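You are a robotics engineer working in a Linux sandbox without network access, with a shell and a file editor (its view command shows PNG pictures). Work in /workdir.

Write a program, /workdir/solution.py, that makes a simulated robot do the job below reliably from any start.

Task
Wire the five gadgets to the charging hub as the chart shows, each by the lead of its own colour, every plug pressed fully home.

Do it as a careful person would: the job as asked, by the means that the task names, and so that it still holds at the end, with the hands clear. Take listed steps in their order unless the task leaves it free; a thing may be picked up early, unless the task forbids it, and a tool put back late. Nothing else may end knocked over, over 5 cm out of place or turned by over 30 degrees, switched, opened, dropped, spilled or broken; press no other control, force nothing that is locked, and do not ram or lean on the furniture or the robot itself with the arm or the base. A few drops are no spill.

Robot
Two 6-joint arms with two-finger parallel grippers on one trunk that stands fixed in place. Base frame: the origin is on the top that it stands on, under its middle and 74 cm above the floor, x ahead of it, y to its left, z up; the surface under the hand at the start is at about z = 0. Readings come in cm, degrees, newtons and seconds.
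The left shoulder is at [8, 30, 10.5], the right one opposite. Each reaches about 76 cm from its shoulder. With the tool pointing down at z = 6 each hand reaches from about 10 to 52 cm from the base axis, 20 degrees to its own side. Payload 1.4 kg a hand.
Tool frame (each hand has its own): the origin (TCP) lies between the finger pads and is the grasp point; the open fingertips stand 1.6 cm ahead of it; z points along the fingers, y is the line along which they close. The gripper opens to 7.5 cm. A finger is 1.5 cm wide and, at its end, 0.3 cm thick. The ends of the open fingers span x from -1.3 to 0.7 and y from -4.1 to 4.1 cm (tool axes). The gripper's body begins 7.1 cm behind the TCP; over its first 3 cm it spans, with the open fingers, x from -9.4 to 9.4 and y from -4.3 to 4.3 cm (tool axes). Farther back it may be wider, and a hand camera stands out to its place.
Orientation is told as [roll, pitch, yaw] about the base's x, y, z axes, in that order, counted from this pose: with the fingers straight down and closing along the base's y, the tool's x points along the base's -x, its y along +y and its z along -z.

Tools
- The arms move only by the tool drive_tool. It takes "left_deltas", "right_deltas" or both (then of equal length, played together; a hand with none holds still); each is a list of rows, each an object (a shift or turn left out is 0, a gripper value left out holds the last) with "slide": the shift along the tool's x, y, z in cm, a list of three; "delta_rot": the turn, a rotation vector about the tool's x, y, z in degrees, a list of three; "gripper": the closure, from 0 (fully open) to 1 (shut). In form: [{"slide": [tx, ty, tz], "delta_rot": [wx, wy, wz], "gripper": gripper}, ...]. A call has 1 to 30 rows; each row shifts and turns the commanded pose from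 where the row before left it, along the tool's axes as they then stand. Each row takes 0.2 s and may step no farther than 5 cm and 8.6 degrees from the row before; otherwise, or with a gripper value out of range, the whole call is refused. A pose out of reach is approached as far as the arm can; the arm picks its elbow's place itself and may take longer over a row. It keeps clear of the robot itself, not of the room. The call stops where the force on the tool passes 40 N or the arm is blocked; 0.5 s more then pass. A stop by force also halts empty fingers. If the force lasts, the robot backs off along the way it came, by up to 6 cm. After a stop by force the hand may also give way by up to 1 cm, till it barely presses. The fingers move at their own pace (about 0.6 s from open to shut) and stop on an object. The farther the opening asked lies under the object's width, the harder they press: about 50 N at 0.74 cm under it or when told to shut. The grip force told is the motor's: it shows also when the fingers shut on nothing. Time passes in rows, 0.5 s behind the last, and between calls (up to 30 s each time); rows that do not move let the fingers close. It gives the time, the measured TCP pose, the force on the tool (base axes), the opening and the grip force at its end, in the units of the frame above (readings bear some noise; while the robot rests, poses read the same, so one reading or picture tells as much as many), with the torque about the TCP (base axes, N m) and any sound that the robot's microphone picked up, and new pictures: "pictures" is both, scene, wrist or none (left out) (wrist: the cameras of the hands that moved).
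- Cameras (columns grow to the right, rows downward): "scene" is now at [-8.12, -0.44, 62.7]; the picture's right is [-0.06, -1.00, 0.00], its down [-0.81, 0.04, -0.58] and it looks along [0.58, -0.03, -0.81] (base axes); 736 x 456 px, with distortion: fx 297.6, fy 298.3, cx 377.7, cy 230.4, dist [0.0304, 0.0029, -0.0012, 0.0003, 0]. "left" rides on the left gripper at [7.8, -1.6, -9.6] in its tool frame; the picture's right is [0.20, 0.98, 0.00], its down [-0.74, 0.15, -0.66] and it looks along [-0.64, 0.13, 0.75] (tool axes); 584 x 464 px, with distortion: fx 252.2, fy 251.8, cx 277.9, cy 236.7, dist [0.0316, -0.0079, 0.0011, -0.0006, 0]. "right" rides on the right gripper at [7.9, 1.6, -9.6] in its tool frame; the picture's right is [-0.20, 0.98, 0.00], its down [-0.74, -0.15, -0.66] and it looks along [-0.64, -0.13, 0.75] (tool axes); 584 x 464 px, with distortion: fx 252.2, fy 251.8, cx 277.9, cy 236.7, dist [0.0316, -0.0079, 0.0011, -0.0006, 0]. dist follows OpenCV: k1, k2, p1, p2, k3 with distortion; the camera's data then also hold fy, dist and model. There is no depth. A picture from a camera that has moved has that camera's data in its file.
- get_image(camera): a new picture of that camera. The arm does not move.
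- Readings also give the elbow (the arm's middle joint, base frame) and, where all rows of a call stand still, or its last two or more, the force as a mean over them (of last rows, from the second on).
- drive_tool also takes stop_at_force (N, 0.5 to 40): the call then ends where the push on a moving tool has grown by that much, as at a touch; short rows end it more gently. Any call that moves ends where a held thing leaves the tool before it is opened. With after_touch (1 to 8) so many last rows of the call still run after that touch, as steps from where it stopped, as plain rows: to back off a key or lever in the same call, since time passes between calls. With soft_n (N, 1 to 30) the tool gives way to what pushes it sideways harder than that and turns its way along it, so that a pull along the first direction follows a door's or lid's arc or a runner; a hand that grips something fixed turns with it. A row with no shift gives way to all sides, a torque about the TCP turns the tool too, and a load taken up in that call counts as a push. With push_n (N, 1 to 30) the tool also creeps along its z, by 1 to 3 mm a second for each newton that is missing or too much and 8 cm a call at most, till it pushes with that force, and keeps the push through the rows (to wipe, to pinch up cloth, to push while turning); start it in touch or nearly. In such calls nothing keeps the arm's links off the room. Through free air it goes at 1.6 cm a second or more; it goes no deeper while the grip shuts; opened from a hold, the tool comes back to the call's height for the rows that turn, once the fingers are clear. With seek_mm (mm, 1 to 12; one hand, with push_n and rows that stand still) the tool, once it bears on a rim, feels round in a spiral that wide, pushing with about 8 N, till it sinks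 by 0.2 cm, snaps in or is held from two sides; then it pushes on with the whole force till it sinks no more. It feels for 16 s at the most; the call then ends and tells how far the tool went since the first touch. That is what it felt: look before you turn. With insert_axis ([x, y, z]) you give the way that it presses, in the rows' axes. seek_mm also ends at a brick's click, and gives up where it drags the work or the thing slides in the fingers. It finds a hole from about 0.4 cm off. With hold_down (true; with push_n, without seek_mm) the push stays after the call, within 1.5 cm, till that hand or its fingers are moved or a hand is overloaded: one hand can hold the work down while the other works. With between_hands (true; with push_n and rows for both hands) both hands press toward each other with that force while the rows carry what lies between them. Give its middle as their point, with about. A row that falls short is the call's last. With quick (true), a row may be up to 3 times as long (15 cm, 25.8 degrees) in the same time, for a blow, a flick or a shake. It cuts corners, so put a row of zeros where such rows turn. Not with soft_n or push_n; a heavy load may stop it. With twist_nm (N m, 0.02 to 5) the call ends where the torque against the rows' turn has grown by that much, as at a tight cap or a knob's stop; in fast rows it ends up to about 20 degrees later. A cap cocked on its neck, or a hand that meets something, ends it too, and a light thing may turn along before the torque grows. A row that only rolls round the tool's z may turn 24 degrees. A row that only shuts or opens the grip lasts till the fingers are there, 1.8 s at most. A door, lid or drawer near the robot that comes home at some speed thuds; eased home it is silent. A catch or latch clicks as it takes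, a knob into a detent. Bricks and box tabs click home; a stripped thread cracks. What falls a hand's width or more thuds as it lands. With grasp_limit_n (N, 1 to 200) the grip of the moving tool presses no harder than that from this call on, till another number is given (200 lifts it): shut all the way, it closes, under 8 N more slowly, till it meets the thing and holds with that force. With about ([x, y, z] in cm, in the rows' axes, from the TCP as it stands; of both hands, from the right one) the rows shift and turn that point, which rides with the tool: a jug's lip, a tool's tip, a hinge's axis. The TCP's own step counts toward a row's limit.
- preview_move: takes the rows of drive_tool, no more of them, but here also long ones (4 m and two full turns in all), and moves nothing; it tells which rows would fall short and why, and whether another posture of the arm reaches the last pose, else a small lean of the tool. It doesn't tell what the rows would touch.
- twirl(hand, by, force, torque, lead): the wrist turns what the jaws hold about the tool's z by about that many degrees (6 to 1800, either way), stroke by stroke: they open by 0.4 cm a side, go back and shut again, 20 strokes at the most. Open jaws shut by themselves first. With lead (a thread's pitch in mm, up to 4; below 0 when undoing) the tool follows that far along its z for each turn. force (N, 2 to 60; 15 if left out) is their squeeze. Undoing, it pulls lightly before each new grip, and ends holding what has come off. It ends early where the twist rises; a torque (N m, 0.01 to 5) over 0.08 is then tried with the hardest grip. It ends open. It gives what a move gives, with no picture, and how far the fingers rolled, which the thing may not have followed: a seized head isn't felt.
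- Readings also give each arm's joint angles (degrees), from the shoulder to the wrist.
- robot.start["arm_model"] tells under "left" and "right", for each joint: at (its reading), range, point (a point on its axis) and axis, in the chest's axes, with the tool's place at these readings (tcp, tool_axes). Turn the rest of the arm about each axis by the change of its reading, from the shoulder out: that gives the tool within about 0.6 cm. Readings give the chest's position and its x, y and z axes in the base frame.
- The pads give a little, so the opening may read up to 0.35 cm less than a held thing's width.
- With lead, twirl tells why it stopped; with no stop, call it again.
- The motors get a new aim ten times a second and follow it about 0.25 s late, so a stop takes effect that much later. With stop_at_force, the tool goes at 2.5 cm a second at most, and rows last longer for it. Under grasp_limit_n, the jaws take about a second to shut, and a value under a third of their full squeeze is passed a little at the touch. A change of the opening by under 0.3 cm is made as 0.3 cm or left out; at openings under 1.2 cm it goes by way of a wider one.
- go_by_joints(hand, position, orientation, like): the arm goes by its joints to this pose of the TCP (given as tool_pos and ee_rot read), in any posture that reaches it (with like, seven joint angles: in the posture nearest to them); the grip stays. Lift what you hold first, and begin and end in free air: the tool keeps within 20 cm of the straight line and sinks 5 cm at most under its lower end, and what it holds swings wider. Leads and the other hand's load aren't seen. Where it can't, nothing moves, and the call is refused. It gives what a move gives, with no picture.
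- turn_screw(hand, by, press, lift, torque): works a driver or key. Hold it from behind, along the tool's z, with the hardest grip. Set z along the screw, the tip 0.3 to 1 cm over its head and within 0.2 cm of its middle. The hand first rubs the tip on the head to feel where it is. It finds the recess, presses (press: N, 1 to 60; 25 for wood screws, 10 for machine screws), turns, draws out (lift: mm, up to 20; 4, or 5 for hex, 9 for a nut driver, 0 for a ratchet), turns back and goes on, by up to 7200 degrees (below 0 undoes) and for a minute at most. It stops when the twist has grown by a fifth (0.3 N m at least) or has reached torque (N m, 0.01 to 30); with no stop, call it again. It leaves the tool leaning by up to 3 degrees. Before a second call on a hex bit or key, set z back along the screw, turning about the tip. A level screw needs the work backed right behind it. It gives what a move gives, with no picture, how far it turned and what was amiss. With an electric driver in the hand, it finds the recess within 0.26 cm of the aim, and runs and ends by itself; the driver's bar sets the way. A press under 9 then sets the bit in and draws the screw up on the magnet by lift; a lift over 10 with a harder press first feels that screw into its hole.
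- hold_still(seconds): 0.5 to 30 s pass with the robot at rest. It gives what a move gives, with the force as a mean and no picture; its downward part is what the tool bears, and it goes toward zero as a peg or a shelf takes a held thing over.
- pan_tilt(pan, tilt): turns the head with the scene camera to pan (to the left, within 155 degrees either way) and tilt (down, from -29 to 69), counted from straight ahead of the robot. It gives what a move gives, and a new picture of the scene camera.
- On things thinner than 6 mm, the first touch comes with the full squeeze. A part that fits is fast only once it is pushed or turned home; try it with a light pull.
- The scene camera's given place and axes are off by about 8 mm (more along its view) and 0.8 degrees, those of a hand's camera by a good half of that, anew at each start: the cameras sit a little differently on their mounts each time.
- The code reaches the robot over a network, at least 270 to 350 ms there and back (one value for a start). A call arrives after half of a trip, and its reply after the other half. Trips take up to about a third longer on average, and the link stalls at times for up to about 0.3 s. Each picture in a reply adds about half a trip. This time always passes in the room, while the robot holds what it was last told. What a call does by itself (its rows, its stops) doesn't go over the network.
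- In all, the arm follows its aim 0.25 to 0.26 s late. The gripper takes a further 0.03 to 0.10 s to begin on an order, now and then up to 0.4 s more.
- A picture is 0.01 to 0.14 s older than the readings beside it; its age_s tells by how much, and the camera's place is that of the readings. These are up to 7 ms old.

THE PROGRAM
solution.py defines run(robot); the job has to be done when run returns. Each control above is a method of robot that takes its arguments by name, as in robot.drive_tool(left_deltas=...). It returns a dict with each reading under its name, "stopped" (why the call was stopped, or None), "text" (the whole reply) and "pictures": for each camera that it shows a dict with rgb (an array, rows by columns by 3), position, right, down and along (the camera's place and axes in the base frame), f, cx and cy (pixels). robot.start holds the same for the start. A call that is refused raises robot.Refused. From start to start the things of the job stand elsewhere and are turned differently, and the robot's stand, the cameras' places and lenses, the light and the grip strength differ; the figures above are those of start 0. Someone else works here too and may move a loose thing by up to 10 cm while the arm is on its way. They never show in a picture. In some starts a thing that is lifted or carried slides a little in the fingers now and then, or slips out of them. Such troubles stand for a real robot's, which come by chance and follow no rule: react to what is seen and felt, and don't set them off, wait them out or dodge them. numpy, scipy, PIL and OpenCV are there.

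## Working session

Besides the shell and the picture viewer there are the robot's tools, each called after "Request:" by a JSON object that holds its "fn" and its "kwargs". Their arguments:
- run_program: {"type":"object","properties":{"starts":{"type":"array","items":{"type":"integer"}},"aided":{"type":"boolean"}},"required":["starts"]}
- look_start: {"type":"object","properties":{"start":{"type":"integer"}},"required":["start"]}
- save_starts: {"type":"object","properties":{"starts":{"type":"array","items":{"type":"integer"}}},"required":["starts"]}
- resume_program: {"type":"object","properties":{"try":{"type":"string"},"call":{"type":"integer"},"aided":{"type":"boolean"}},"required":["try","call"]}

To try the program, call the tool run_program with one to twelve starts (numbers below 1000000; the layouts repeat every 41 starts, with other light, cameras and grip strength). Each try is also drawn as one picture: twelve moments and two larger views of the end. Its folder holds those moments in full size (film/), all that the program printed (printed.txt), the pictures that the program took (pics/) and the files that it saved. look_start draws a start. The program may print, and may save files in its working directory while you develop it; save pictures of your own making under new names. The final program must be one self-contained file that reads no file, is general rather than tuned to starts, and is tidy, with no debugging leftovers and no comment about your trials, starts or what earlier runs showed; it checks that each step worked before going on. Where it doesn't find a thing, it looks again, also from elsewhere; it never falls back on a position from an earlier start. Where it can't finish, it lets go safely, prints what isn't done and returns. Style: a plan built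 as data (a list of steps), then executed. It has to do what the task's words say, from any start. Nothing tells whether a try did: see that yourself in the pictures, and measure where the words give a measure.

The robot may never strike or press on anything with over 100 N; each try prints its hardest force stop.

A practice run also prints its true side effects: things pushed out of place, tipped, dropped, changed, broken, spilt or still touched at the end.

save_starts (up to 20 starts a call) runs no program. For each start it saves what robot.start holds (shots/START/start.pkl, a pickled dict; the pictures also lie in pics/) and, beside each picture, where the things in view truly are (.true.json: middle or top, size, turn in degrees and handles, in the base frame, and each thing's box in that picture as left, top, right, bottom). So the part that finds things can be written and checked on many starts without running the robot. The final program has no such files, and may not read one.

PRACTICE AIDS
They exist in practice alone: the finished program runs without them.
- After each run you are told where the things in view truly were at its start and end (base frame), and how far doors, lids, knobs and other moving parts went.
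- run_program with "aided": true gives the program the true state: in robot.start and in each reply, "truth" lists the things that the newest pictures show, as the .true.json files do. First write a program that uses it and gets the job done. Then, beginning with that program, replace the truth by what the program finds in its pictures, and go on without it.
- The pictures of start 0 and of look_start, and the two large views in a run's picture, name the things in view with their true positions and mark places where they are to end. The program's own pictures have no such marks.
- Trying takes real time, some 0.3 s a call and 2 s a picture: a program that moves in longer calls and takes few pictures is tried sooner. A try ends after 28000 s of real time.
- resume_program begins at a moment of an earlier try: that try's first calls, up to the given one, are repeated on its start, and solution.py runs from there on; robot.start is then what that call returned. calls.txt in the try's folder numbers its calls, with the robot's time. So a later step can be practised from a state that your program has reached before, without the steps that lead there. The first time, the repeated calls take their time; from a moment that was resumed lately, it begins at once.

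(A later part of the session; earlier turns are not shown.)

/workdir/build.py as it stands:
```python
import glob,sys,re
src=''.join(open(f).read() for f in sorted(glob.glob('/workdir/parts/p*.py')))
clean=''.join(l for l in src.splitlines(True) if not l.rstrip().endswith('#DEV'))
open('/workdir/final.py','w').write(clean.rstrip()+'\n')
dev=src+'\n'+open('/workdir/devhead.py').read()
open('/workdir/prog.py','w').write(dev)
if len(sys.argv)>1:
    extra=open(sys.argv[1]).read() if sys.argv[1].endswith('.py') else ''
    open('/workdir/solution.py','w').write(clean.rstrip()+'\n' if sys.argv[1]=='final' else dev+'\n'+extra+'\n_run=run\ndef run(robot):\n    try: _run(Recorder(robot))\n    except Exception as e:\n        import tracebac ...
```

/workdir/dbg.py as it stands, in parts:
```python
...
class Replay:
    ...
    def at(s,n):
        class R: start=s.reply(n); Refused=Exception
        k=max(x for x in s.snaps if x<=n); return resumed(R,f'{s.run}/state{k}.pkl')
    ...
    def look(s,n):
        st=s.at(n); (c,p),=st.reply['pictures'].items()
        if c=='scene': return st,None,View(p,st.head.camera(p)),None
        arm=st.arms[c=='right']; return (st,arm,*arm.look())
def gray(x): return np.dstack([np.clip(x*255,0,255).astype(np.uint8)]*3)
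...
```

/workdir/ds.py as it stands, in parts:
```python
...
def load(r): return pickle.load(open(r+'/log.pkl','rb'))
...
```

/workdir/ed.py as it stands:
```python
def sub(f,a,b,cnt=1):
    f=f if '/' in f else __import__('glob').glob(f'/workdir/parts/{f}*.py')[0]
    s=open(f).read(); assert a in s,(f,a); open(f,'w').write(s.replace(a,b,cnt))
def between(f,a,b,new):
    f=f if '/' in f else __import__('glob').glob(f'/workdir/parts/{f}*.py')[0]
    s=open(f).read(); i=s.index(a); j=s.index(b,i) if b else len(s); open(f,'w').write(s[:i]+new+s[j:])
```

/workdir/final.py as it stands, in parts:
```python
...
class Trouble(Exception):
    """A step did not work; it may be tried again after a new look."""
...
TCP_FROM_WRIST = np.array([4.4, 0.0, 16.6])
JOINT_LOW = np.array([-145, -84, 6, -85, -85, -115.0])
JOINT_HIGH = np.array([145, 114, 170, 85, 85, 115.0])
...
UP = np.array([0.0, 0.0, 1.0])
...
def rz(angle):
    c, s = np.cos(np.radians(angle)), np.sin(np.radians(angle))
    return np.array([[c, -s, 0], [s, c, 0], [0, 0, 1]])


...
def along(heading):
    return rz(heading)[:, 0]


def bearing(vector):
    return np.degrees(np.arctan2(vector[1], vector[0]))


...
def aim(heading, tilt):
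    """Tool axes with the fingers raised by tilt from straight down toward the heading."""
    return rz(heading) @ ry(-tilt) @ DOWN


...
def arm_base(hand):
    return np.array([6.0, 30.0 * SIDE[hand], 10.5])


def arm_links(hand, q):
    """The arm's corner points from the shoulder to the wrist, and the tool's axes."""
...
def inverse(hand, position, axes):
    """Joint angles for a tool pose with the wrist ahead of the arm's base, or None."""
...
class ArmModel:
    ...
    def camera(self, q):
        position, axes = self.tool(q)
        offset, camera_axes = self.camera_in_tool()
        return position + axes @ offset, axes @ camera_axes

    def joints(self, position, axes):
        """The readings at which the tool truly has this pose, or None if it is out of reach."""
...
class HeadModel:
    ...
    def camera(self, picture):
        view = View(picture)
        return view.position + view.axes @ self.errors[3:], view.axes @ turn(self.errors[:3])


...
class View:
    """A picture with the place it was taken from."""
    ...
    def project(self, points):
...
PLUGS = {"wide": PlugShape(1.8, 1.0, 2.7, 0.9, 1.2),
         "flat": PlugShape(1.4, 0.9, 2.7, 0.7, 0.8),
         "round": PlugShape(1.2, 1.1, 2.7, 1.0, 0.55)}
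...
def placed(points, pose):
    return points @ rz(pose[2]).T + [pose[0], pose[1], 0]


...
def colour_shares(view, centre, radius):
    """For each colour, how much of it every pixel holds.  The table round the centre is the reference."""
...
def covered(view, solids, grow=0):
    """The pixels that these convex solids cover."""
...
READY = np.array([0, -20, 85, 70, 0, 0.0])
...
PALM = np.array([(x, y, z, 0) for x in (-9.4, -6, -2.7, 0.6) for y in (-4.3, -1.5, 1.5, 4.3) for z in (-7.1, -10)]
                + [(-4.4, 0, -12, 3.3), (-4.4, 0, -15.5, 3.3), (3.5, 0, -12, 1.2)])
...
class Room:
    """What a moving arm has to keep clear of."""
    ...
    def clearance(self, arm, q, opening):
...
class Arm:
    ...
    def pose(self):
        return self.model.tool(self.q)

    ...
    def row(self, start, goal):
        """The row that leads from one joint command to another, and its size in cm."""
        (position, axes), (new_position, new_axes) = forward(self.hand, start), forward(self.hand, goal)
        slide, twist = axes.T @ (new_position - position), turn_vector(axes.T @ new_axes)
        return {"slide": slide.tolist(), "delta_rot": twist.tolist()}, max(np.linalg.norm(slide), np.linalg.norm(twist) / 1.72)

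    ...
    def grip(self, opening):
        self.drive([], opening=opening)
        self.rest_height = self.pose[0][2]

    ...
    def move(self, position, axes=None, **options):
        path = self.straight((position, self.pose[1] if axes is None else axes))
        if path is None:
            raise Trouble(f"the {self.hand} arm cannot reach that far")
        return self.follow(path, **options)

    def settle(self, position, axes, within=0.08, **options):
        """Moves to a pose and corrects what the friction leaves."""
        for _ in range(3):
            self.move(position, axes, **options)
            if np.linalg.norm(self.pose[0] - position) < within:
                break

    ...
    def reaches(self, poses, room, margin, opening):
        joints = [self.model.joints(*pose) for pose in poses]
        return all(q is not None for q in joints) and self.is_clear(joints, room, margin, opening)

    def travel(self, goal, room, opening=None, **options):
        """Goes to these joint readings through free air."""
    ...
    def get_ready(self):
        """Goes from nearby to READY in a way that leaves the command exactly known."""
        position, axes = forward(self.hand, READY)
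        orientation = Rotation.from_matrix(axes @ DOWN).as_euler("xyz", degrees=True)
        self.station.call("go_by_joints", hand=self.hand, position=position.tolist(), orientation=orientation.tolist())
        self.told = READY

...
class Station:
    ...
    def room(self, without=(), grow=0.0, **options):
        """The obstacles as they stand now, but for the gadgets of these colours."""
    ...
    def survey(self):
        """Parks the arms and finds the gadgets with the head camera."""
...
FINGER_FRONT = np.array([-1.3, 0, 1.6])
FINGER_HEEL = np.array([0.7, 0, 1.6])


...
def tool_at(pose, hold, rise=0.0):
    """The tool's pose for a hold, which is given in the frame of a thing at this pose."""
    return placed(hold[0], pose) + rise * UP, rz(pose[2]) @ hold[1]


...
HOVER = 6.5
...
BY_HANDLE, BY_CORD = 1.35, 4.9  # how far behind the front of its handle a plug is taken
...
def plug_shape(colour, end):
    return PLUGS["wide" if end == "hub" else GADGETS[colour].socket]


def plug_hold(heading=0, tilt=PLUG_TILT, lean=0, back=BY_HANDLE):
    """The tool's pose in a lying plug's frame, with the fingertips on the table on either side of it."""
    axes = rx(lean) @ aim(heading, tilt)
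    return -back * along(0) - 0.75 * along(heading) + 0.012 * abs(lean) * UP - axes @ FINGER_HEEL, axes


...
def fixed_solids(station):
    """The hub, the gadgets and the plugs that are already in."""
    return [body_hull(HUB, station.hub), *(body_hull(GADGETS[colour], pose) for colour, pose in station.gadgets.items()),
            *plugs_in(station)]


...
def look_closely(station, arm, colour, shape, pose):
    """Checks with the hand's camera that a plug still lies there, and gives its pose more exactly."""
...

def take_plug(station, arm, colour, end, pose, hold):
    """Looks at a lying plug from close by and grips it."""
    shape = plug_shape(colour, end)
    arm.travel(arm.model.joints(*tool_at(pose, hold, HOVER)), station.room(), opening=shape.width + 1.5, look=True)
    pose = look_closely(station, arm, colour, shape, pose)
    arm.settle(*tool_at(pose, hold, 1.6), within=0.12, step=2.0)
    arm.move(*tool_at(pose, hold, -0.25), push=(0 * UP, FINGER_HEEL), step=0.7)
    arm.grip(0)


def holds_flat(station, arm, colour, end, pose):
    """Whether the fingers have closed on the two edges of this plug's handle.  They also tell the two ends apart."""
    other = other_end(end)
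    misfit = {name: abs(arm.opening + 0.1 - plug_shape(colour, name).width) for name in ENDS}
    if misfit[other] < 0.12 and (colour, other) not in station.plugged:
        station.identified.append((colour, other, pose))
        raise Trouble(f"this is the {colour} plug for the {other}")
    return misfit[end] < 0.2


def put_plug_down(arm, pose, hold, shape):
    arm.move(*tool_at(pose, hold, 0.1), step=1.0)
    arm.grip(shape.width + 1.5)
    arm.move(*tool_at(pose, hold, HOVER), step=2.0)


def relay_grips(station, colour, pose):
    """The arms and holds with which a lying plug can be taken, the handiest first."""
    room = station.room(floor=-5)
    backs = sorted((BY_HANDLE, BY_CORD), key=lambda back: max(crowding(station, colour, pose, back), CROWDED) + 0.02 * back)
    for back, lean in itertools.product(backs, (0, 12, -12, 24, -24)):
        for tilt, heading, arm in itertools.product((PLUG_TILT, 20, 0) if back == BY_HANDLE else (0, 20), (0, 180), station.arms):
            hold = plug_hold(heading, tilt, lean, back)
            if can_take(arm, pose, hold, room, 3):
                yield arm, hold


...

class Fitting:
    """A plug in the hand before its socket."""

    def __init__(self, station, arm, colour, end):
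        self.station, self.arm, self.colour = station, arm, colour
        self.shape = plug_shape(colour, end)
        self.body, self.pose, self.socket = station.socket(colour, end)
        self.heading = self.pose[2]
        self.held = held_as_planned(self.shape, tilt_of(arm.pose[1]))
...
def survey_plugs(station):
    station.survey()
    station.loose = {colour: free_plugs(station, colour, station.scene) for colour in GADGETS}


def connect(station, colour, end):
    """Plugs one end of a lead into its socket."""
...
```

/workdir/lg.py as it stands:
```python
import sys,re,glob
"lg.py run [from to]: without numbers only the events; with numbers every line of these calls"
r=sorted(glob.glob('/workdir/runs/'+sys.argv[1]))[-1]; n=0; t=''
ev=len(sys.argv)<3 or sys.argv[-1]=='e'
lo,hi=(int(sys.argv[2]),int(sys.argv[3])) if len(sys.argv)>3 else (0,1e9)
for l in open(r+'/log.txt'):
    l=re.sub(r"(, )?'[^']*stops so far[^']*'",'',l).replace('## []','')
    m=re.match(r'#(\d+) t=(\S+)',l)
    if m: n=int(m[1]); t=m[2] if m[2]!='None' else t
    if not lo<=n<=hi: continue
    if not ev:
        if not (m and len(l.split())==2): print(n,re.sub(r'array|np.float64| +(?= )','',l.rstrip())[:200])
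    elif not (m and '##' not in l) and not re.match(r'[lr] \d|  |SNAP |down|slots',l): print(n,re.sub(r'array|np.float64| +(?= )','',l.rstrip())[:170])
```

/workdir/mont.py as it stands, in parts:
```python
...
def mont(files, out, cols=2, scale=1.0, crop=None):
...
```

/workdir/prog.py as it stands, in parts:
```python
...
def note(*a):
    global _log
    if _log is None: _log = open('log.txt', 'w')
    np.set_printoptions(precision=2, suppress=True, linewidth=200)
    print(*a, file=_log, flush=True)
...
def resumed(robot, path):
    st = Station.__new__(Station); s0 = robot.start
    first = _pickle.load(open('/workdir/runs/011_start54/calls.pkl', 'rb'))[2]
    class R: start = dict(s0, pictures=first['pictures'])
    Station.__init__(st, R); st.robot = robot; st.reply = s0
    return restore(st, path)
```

View /workdir/runs/018_start0/film.png

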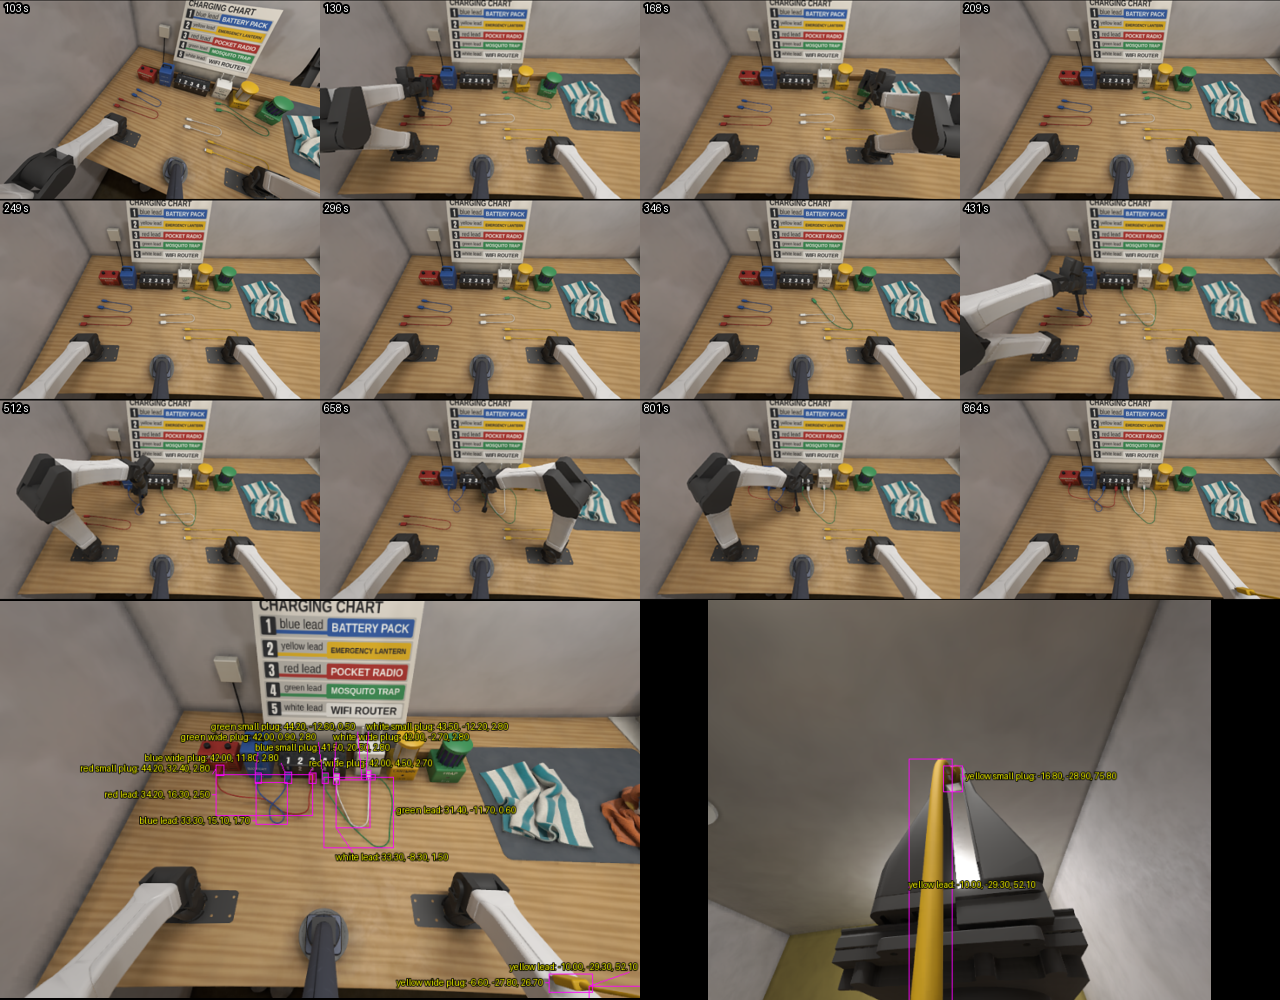

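```bash
cd /workdir && grep -A3 "^#29[2-7]" runs/018_start0/log.txt | cut -c1-330; grep -A3 "^#9[12] " runs/018_start0/log.txt | cut -c1-200;  cat > t1.py <<'E'
from dbg import *
R=Replay('018_start0')
st=R.at(296); arm=st.arms[1]; print(arm.q); c,ax=arm_links('right',arm.q); print(c, arm.pose[0], ax[:,2], arm.model.camera(arm.q)[0]); print(st.room().clearance(arm,arm.q,1.2))
E
python3 t1.py; grep -h -o "would meet[^;]*" runs/*/log.txt | sort | uniq -c
```

```text
#292 t=838.7 
r 3 [ 17.27 -13.73   3.11] [ 0.5  0.5  0.5 -0.8 -0.3 -0.1] [-0.3 -0.4  0.7] 2.71
#293 t=839.8 
r 1 [ 17.44 -13.61   3.33] [ 0.5 -0.1 -0.6 -0.5  0.6  0.4] [ 1.8 -2.2  0.2] 2.71
#294 t=841.7 
r 5 [ 17.35 -13.67   1.97] [ 0.1  1.2  1.9 -3.  -0.6  0.2] [-1.2 -6.3 12.2] 2.71
down [-0.04 -0.05  0.31] [-1.2 -6.3 12.2]
#295 t=843.0 
r 1 [ 17.17 -13.44   1.95] [ 0.2  1.   1.6 -2.3  0.5 -0.4] [-0.6 -3.5  9.1] 1.09
width 1.09 1.2
#296 t=847.4  right ## ["right hand out of reach, approached as far as the arm can: row 17 (row 17: the arm would meet the robot's body; short by 0.4 cm and 4.0 degrees)"]
r 28 [ 22.82 -13.81   4.5 ] [19.3 11.9 -7.1 14.3 36.4 53. ] [ 1.1 -0.7  0.5] 1.09
TROUBLE the right arm stopped: it fell short
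#297 t=848.8  ## ["right hand out of reach, approached as far as the arm can: row 1 (row 1: the arm would meet the robot's body; short by 0.9 cm and 0.0 degrees)"]
r 4 [ 22.79 -13.78   4.5 ] [ 0.1  4.2  5.3 -8.9  0.1  0.1] [0.4 0.2 0.4] 1.09
let_go the right arm stopped: it fell short
STEP plug the yellow lead into port 2
#91 t=225.5 
r 3 [ 40.5  -13.75   2.33] [ 0.1  1.4  1.4 -2.3  0.1 -0.1] [-1.5 -1.5  8.1] 2.9
down [-0.12 -0.03  0.45] [-1.5 -1.5  8.1]
#92 t=226.8 
r 1 [ 40.69 -13.66   1.94] [ 0.1  0.7  1.1 -1.   0.1 -0.1] [ 0.3 -0.6  1.5] 0.0
width 0.0 1.4
#93 t=233.1  right
[ 43.5 -34.3 155.2  18.6   2.8   2.6]
[[  7.45 -28.62  10.5 ]
 [ -3.34 -38.86  32.31]
 [ -1.11 -36.74  37.46]
 [ 14.14 -22.27  24.88]
 [ 17.63 -18.96  19.25]] [ 22.82 -13.81   4.5 ] [ 0.5   0.41 -0.76] [ 12.51 -21.18   6.87]
1.8663992870653334
    108 would meet the robot's body
```

```bash
cd /workdir && python3 - <<'E'
from ed import *
between('p8','def take_plug(','def holds_flat','''def take_plug(station, arm, colour, end, pose, hold):
    """Looks at a lying plug from close by and grips it."""
    shape = plug_shape(colour, end)
    arm.travel(arm.model.joints(*tool_at(pose, hold, HOVER)), station.room(), opening=shape.width + 1.5, look=True)
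    pose = look_closely(station, arm, colour, shape, pose)
    arm.settle(*tool_at(pose, hold, 1.6), within=0.12, step=2.0)
    arm.move(*tool_at(pose, hold, -0.25), push=(0 * UP, FINGER_HEEL), step=0.7)
    if abs(hold[1][2, 1]) > 0.05:  # a leaning hand stands on one finger and has to sink as it closes
        arm.move(*tool_at(pose, hold, -0.6), push=(0 * UP, FINGER_HEEL), opening=shape.width + 0.4, still=3)
    note("down", arm.pose[0] - tool_at(pose, hold)[0], arm.force)  #DEV
    arm.grip(0)
    note("width", arm.opening, shape.width)  #DEV


''')
sub('p8','(0, 12, -12, 24, -24)','(0, 9, -9, 17, -17)')
sub('p8','''class Fitting:''','''def slide_plug(station, colour, end, pose):
    """Draws a plug that lies too near to something to be gripped into the open, with the shut fingertips on its handle."""
    shape, room = plug_shape(colour, end), station.room(floor=-5)
    top = placed(np.array([-BY_HANDLE, 0, shape.height]), pose)
    for heading, roll, arm in itertools.product((0, 30, -30, 60, -60, 90, -90), (90, -90), station.arms):
        axes = aim(heading, 30) @ rz(roll)
        start, way = top - axes @ FINGER_END, -7 * along(heading)
        if arm.reaches([(start + shift, axes) for shift in (0, HOVER * UP + 0.2 * way, way, HOVER * UP + way)], room, -0.3, 0):
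            note("SLIDE", colour, end, pose, heading, roll, arm.hand)  #DEV
            arm.travel(arm.model.joints(start + HOVER * UP + 0.2 * way, axes), room, opening=0)
            arm.settle(start + UP, axes, within=0.12, step=2.0)
            arm.move(start, axes, push=(-4 * UP, FINGER_END), step=0.6)
            note("on top", arm.pose[0] - start, arm.force)  #DEV
            arm.move(start + way, axes, push=(-4 * UP, FINGER_END), step=0.7)
            note("slid", arm.pose[0] - start, arm.force)  #DEV
            arm.move(start + way + HOVER * UP, axes, step=2.0)
            return
    raise Trouble(f"no hand can get at the {colour} plug")


class Fitting:''')
sub('p7','FINGER_HEEL = np.array([0.7, 0, 1.6])\n','FINGER_END = np.array([-0.3, 0, 1.6])\nFINGER_HEEL = np.array([0.7, 0, 1.6])\n')
E
cat > x.py <<'E'
def run(robot):
    station = resumed(robot, '/workdir/runs/014_start0/state85.pkl')
    survey_plugs(station)
    arm = station.arms[1]; room = station.room()
    arm.travel(READY + 0.5, room); arm.get_ready()
    rng = np.random.default_rng(0); data = []
    empty = Room(((200, 200, 0, 1, 1, 1),), 500, -5)
    while len(data) < 350:
        near_trunk = len(data) % 4 == 0
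        b = rng.uniform(-50, 80); r = rng.uniform(10, 30)
        p = arm_base('right') * [1, 1, 0] + r * along(b) + rng.uniform(2, 10) * UP
        if near_trunk: p = np.array([rng.uniform(6, 22), rng.uniform(-15, 15), rng.uniform(2, 10)]); b = bearing(p - arm_base('right'))
        ax = aim(b + rng.uniform(-70, 70), rng.choice([0, 20, 42, 42])) @ rz(rng.choice([0, 0, 0, 90, -90]))
        q = inverse('right', p, ax)
        if q is None or (q < JOINT_LOW + 3).any() or (q > JOINT_HIGH - 3).any(): continue
        c = empty.clearance(arm, q - arm.model.errors[:6], 2.0)
        if not -1.5 < c < 5: continue
        qs = np.linspace(READY, q, 7)
        r = robot.preview_move(right_deltas=[arm.row(a, b)[0] for a, b in zip(qs, qs[1:])])
        data.append((q, c, r['text']))
    _pickle.dump(data, open('previews.pkl', 'wb'))
    pose = station.loose['green']['gadget']
    arm, hold = next(relay_grips(station, 'green', pose)); note(arm.hand, hold)
    take_plug(station, arm, 'green', 'gadget', pose, hold)
    arm.move(*tool_at(pose, hold, 2), look=True)
    goal = np.array([43.3, pose[1], 92.]); hold2 = plug_hold(0, 20, 26)
    put_plug_down(arm, goal, hold2 if arm.hand == 'right' else hold, PLUGS['flat'])
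    connect(station, 'green', 'hub')
    survey_plugs(station)
    pose = station.loose['green'].get('gadget', goal)
    slide_plug(station, 'green', 'gadget', pose)
    connect(station, 'green', 'gadget')
    station.survey()
E
python3 build.py x.py && python3 -c "import solution"
```

```text
(no output)
```

Request:
{"fn": "resume_program", "kwargs": {"try": "runs/014_start0", "call": 85}}

```text
start 0: the program ran to its end; ended at 663 s after 464 calls; force stops 0; side effects: none; picture: runs/019_start0/film.png
truly, at the start (base frame, cm): red lead middle [21.7, 26.8, 0.2]; red small plug middle [23.9, 40.2, 0.6], turned 0.0 degrees; blue lead middle [30.1, 24.4, 0.2]; blue wide plug middle [29.6, 34.5, 0.5], turned -10.0 degrees; blue small plug middle [33.9, 33.6, 0.5], turned -10.0 degrees; white lead middle [24.0, -9.8, 0.2]; white wide plug middle [21.2, -0.1, 0.5], turned 4.0 degrees; white small plug middle [25.6, 0.0, 0.5], turned 4.0 degrees; yellow lead middle [15.7, -26.2, 0.2]; yellow wide plug middle [13.3, -12.3, 0.5], turned 1.0 degrees; yellow small plug middle [17.7, -12.2, 0.6], turned 1.0 degrees; green lead middle [35.9, -27.3, 0.2]; green wide plug middle [37.0, -13.8, 0.5], turned 12.0 degrees; green small plug middle [41.3, -13.0, 0.5], turned 12.0 degrees; emergency lantern middle [45.6, -22.6, 7.5], turned -85.0 degrees; pocket radio middle [45.0, 32.5, 4.3], turned -94.0 degrees
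truly, at the end (base frame, cm): red lead middle [21.7, 26.8, 0.2]; red wide plug middle [19.5, 40.2, 0.5], turned 0.0 degrees; red small plug middle [23.9, 40.2, 0.6], turned 0.0 degrees; blue lead middle [30.1, 24.4, 0.2]; blue wide plug middle [29.6, 34.5, 0.5], turned -10.0 degrees; blue small plug middle [33.9, 33.6, 0.5], turned -10.0 degrees; white lead middle [24.2, -9.8, 0.2]; white wide plug middle [21.2, -0.1, 0.5], turned 4.0 degrees; white small plug middle [25.6, 0.0, 0.5], turned 4.0 degrees; yellow lead middle [15.4, -26.0, 0.2]; yellow wide plug middle [13.1, -12.3, 0.5], turned 3.0 degrees; yellow small plug middle [15.0, -12.0, 0.6], turned 10.0 degrees; green lead middle [30.5, -16.7, 1.1]; green wide plug middle [42.0, 0.9, 2.8], turned -89.0 degrees; green small plug middle [41.2, -35.8, 2.8], turned -90.0 degrees
```

```bash
cd /workdir && python3 lg.py 019_start0 435 900 e | grep -v "heard: snap\|eased\|^[0-9]* face" | cut -c1-170; cat > t1.py <<'E'
from prog import *; import pickle,collections
np.set_printoptions(precision=1,suppress=True,linewidth=200)
D=pickle.load(open('runs/019_start0/previews.pkl','rb'))
print(collections.Counter(re.sub(r'[-\d.]+','#',t)[:150] for q,c,t in D).most_common(6))
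E
python3 t1.py
```

```text
435 #435 t=None preview_move ## ['every row is in reach']
436 #436 t=None preview_move ## ['every row is in reach']
437 #437 t=None preview_move ## ["right hand would fall short: row 6 (row 6: the arm would meet the robot's body; short by 0.8 cm and 1.0 degrees; no clear posture reache
438 #438 t=None preview_move ## ['every row is in reach']
439 #439 t=None preview_move ## ["right hand would fall short: row 6 (row 6: the arm would meet the robot's body; short by 1.2 cm and 1.0 degrees; no clear posture reache
439 left (([-0.05, 0.26, 1.75]), ([[ 0.74, -0. , -0.67],
444 close look [ 41.18 -11.71 105.02] [([-4.07, -1.36, -14.27], 1.0, 1.9), ([0.19, -0.31, -3.12], 1.0, 1.51)]
450 width 1.32 1.4
458 crowding [0.27, 0.16]
458 RELAY green hub [ 36.86 -12.63 102.86] [35.2 -9.63 0. ] right [-1.99 0. 1.74] [ 0.34 0. -0.94]
460 close look [ 36.86 -12.63 102.86] [([-0.47, 0.38, 0.28], 1.0, 1.86), ([4.49, 1.59, -16.28], 0.52, 1.52)]
465 width 1.72 1.8
474 crowding [0.18, 0.14]
474 TAKE green hub [35.8 -8.81 34.11] right
476 close look [35.8 -8.81 34.11] [([0.06, 0.28, -3.07], 0.93, 1.84)]
480 width 1.72 1.8
482 held [0.04 0.12] 0.77 0.87
486 touch [0.01 0.2 0.81] [-4.2 -1.5 -0.7]
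487 spiral [0. 0.] [0. 0.] [ 0.23 -0.03 0.31] [-2.7 -0.6 -0.4]
488 press 11 [ 0.69 -0.08 0.42] [-11.3 0.6 0.4] False
489 press 17 [ 1.19 -0.16 0.42] [-15.5 -0.4 -1.1] True
496 SLIDE green gadget [ 43.3 -11.71 92. ] 30 -90 right
502 on top [ 0.04 -0.12 -0.07] [ 1.4 -0.6 4.2]
503 slid [-6.72 -3.62 -0.54] [2.8 1.6 1.9]
508 crowding [0.24, 0.19]
508 RELAY green gadget [ 40.59 -13.88 75.47] [ 35.2 -25.88 0. ] right [-2.65 0.48 1.79] [ 0.67 -0.22 -0.71]
510 close look [ 40.59 -13.88 75.47] [([-0.15, 0.27, -2.76], 1.0, 1.44)]
516 width 1.32 1.4
525 crowding [0.2, 0.17]
525 TAKE green gadget [ 35.67 -25.99 -9.73] right
527 close look [ 35.67 -25.99 -9.73] [([0.03, 0.16, 2.41], 0.82, 1.38)]
532 width 1.3 1.4
534 held [0.05 0.1 ] 0.66 0.77
538 touch [-0.88 -0.01 0.29] [-2. 0.5 1. ]
539 spiral [0. 0.] [0. 0.] [ 0.06 -0.02 0.33] [-4.8 0.4 3. ]
540 spiral [0. 0.] [-0.02 0.27] [0.13 0.06 0.22] [-5.5 1.4 4.7]
541 press 11 [0.44 0.12 0.37] [-14.9 0.3 5.7] False
542 press 17 [0.83 0.12 0.47] [-23.5 0. 5.3] True
[('every row is in reach', 314), ("right hand would fall short: row # (row #: the arm would meet the robot's body; short by # cm and # degrees; no clear posture reaches the last pose fr", 34), ("right hand would fall short: row #, # (row #: the arm would meet the robot's body; short by # cm and # degrees; no clear posture reaches the last pose", 2)]
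```

```bash
cd /workdir && cat > t1.py <<'E'
from dbg import *; import pickle
np.set_printoptions(precision=1,suppress=True,linewidth=200)
D=pickle.load(open('runs/019_start0/previews.pkl','rb'))
R=Replay('019_start0'); st=R.at(496); arm=st.arms[1]
rows=[]
for q,c,t in D:
    cs,ax=arm_links('right',q); tcp=cs[-1]+ax@TCP_FROM_WRIST
    cam=tcp+ax@arm.model.mount[0]
    palm=tcp+PALM[:32,:3]@ax.T
    b=np.array([6,-30]); 
    m=re.search(r'short by ([\d.]+)',t)
    rows.append((m is not None,c,np.hypot(*(cam[:2]-b)),*(cam[:2]-b),cam[2],np.hypot(*(palm[:,:2]-b).T).min(),np.hypot(*cam[:2]),np.hypot(*palm[:,:2].T).min(),min(np.hypot(*p[:2]) for p in np.linspace(cs[2],cs[3],6)),q[2],float(m[1]) if m else 0))
rows=np.array(rows,float)
bad=rows[rows[:,0]>0]; print('c camR dx dy camz palmR camT palmT foreT elbow short'); print(bad[np.argsort(-bad[:,1])][:22,1:])
good=rows[rows[:,0]==0]; print(good[np.argsort(good[:,2])][:8,1:]); print(np.histogram(good[:,1],[-2,-1,0,1,2,3,4,5])[0],np.histogram(bad[:,1],[-2,-1,0,1,2,3,4,5])[0])
st,_,view,_=R.look(496)
sh=colour_shares(view,st.hub-[15,0,0],25); m=covered(view,fixed_solids(st),1)
im=view.rgb[...,::-1].copy(); x,y=view.project(np.array([42,-13,0.])).astype(int)
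c=lambda a: cv2.resize(np.ascontiguousarray(a[y-35:y+25,x-45:x+45]),None,fx=5,fy=5,interpolation=cv2.INTER_NEAREST)
im2=im.copy(); im2[m]//=2
mont([c(im),c(im2),c(gray(sh['green']))],'v/a.png',3)
E
python3 t1.py; grep "plugs green" runs/019_start0/log.txt | cut -c1-200
```

```text
c camR dx dy camz palmR camT palmT foreT elbow short
[[  3.8  11.4   0.8  11.4   4.2  13.   19.9  16.2  23.4 160.2   3.2]
 [  3.7  11.9   0.8  11.8   5.7  12.5  19.4  16.5  23.4 156.6   1.2]
 [  1.8  10.4   5.4  -8.8   6.2  13.4  40.5  41.2  21.2 154.5   0.5]
 [  0.4  12.   11.6   3.2  10.6   7.9  32.1  14.4  23.1 146.3   1.7]
 [  0.2   8.1   3.6  -7.3   4.3   8.2  38.5  35.8  21.  159.5   2.4]
 [  0.1   6.9   6.9   0.   16.5   7.2  32.7  15.1  21.3 139.5   0.8]
 [ -0.2   5.8   2.4  -5.2  16.1  10.2  36.2  36.4  27.3 136.7   1. ]
 [ -0.3  10.7   6.1   8.7   5.3   8.8  24.5  27.3  29.  158.1   0.8]
 [ -0.3   8.3  -4.3   7.1   3.8   6.9  23.   15.9  25.7 163.6   3.2]
 [ -0.4   7.5   2.2   7.2   4.1  12.6  24.3  13.   25.2 163.4   7.2]
 [ -0.4   6.6  -0.1  -6.6   5.1   7.3  37.1  36.6  14.6 159.4   2.5]
 [ -0.5   4.2   4.2   0.5  15.9   8.1  31.2  16.   25.4 137.2   1.7]
 [ -0.5   6.5   6.3  -1.5  15.9  13.9  33.8  36.6  30.4 132.5   1. ]
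 [ -0.5  17.9   4.1  17.5  14.8   7.4  16.1  23.4  28.4 145.8   1.3]
 [ -0.5   9.2  -4.3   8.1  14.4   7.   21.9  18.4  23.4 144.3   0.6]
 [ -0.5   7.5   7.2   1.7  17.4   3.8  31.2  13.3  23.3 143.5   1.9]
 [ -0.5   7.5   2.5   7.    9.7  12.4  24.5  17.4  26.2 151.2   5.1]
 [ -0.6  10.    7.1   7.    4.   15.1  26.4  23.7  28.1 161.2   0.8]
 [ -0.7   8.3   8.3   1.   15.3   7.3  32.4  15.   20.3 141.8   1.5]
 [ -0.8   9.4  -0.3  -9.4  14.3   7.4  39.8  36.5  25.8 144.    1. ]
 [ -0.8   8.1   4.4   6.8   8.   12.3  25.4  22.8  27.9 154.8   4.6]
 [ -0.8  14.8  14.5  -3.1  17.9   3.8  39.   20.5  29.1 144.4   1.7]]
[[ -0.5   4.6  -1.4   4.3  17.3   9.4  26.1  18.8  23.2 136.6   0. ]
 [ -0.    5.4   0.6   5.3  17.5  12.1  25.5  16.6  21.3 132.6   0. ]
 [ -1.5   5.7   3.8  -4.3  14.9   5.5  35.7  23.9  30.4 140.4   0. ]
 [  0.6   6.    5.4   2.6  18.4   9.6  29.7  35.4  24.9 136.7   0. ]
 [  1.3   6.2   5.6   2.8  18.6  11.3  29.6  33.5  27.5 133.9   0. ]
 [ -1.4   6.2   5.1  -3.6  14.9   5.9  35.4  21.7  29.7 139.9   0. ]
 [ -0.2   6.7  -0.8  -6.6  16.2   4.8  37.   33.4  23.1 137.3   0. ]
 [ -1.    6.7  -0.2  -6.7  15.    6.1  37.2  34.   30.5 150.5   0. ]]
[17 41 52 59 44 51 50] [12 18  3  1  0  2  0]
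  plugs green [([36.8, -12.6, 103.1], 0.88, 1.76), ([41.2, -11.7, 105.0], 0.51, 1.46)]
  plugs green [([36.9, -12.6, 102.9], 0.89, 1.72), ([41.6, -11.2, 98.7], 0.29, 1.05)]
  plugs green [([35.8, -8.8, 34.1], 0.93, 1.74), ([42.1, -11.3, 81.1], 0.28, 0.9)]
  plugs green [([39.6, 0.5, 12.6], 0.16, 0.53), ([42.6, -11.0, 77.3], 0.08, 0.72)]
  plugs green [([40.6, -13.9, 75.5], 0.5, 1.45), ([39.6, 0.6, 13.0], 0.16, 0.52)]
  plugs green [([35.7, -26.0, -9.7], 0.55, 1.32), ([20.2, -2.3, -177.5], 0.01, 0.59)]
```

View /workdir/v/a.png

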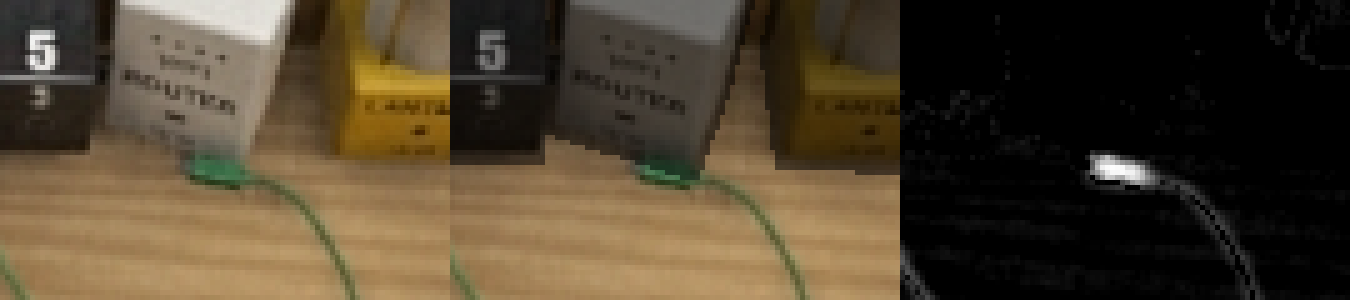

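```bash
cd /workdir && cat > t1.py <<'E'
from dbg import *; import pickle
np.set_printoptions(precision=1,suppress=True,linewidth=200)
D=pickle.load(open('runs/019_start0/previews.pkl','rb'))
R=Replay('019_start0'); st=R.at(496); arm=st.arms[1]
rows=[]
for q,c,t in D:
    cs,ax=arm_links('right',q); tcp=cs[-1]+ax@TCP_FROM_WRIST
    cam=tcp+ax@arm.model.mount[0]; b=np.array([6,-30]); m=re.search(r'short by ([\d.]+)',t)
    rows.append((float(m[1]) if m else -1,c,np.hypot(*(cam[:2]-b)),*(cam[:2]-b),cam[2],q[2]))
rows=np.array(rows,float); s=rows[(rows[:,5]<8.5)&(rows[:,2]<16.5)&(rows[:,1]>0.3)]
print(' | '.join(f'{"X" if r[0]>=0 else "."} {r[3]:.0f},{r[4]:.0f},{r[5]:.0f} c{r[1]:.1f} e{r[6]:.0f}' for r in s[np.argsort(s[:,2])]))
R=Replay('017_start0'); st,_,view,_=R.look(278)
ims=[]
for s in (0,0.8):
    v=View(view.picture,(view.position,view.axes))
    if s: v.rgb=cv2.GaussianBlur(v.rgb,(0,0),s)
    sh=colour_shares(v,st.hub-[15,0,0],25)
    im=np.dstack([np.maximum(sh['blue'],sh['white']),np.maximum.reduce([sh['green'],sh['yellow'],sh['white']]),np.maximum.reduce([sh['red'],sh['yellow'],sh['white']])])
    ims.append(cv2.resize(np.clip(im*400,0,255).astype(np.uint8)[180:330,260:480],None,fx=3.2,fy=3.2,interpolation=cv2.INTER_NEAREST))
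mont(ims,'v/a.png',2)
E
python3 t1.py
```

```text
. 10,2,8 c0.8 e151 | X 5,-9,6 c1.8 e155 | . 11,-0,8 c1.4 e153 | . 10,-6,5 c0.5 e157 | . 11,-3,6 c1.7 e157 | . 11,1,7 c2.0 e154 | X 1,11,4 c3.8 e160 | . 5,10,6 c2.8 e155 | X 1,12,6 c3.7 e157 | . 12,-2,6 c2.6 e156 | . 13,-0,5 c3.4 e156 | . 10,-8,8 c1.8 e147 | . 12,5,5 c2.8 e151 | . 12,-5,5 c2.8 e154 | . 11,8,5 c2.4 e153 | . 8,-11,6 c0.9 e146 | . 14,2,8 c4.4 e145 | . 4,-13,4 c2.2 e151 | . 9,-10,4 c1.2 e149 | . 13,6,6 c3.7 e148 | . 14,-1,8 c4.9 e148 | . 15,0,6 c2.3 e145 | . 12,9,6 c3.5 e152 | . 15,-2,5 c3.3 e146 | . 13,7,8 c3.9 e148 | . 15,-0,6 c1.7 e151 | . 14,-6,5 c4.7 e153 | . 14,6,6 c2.5 e150 | . 12,-10,6 c4.7 e150 | . 12,11,6 c0.9 e148
```

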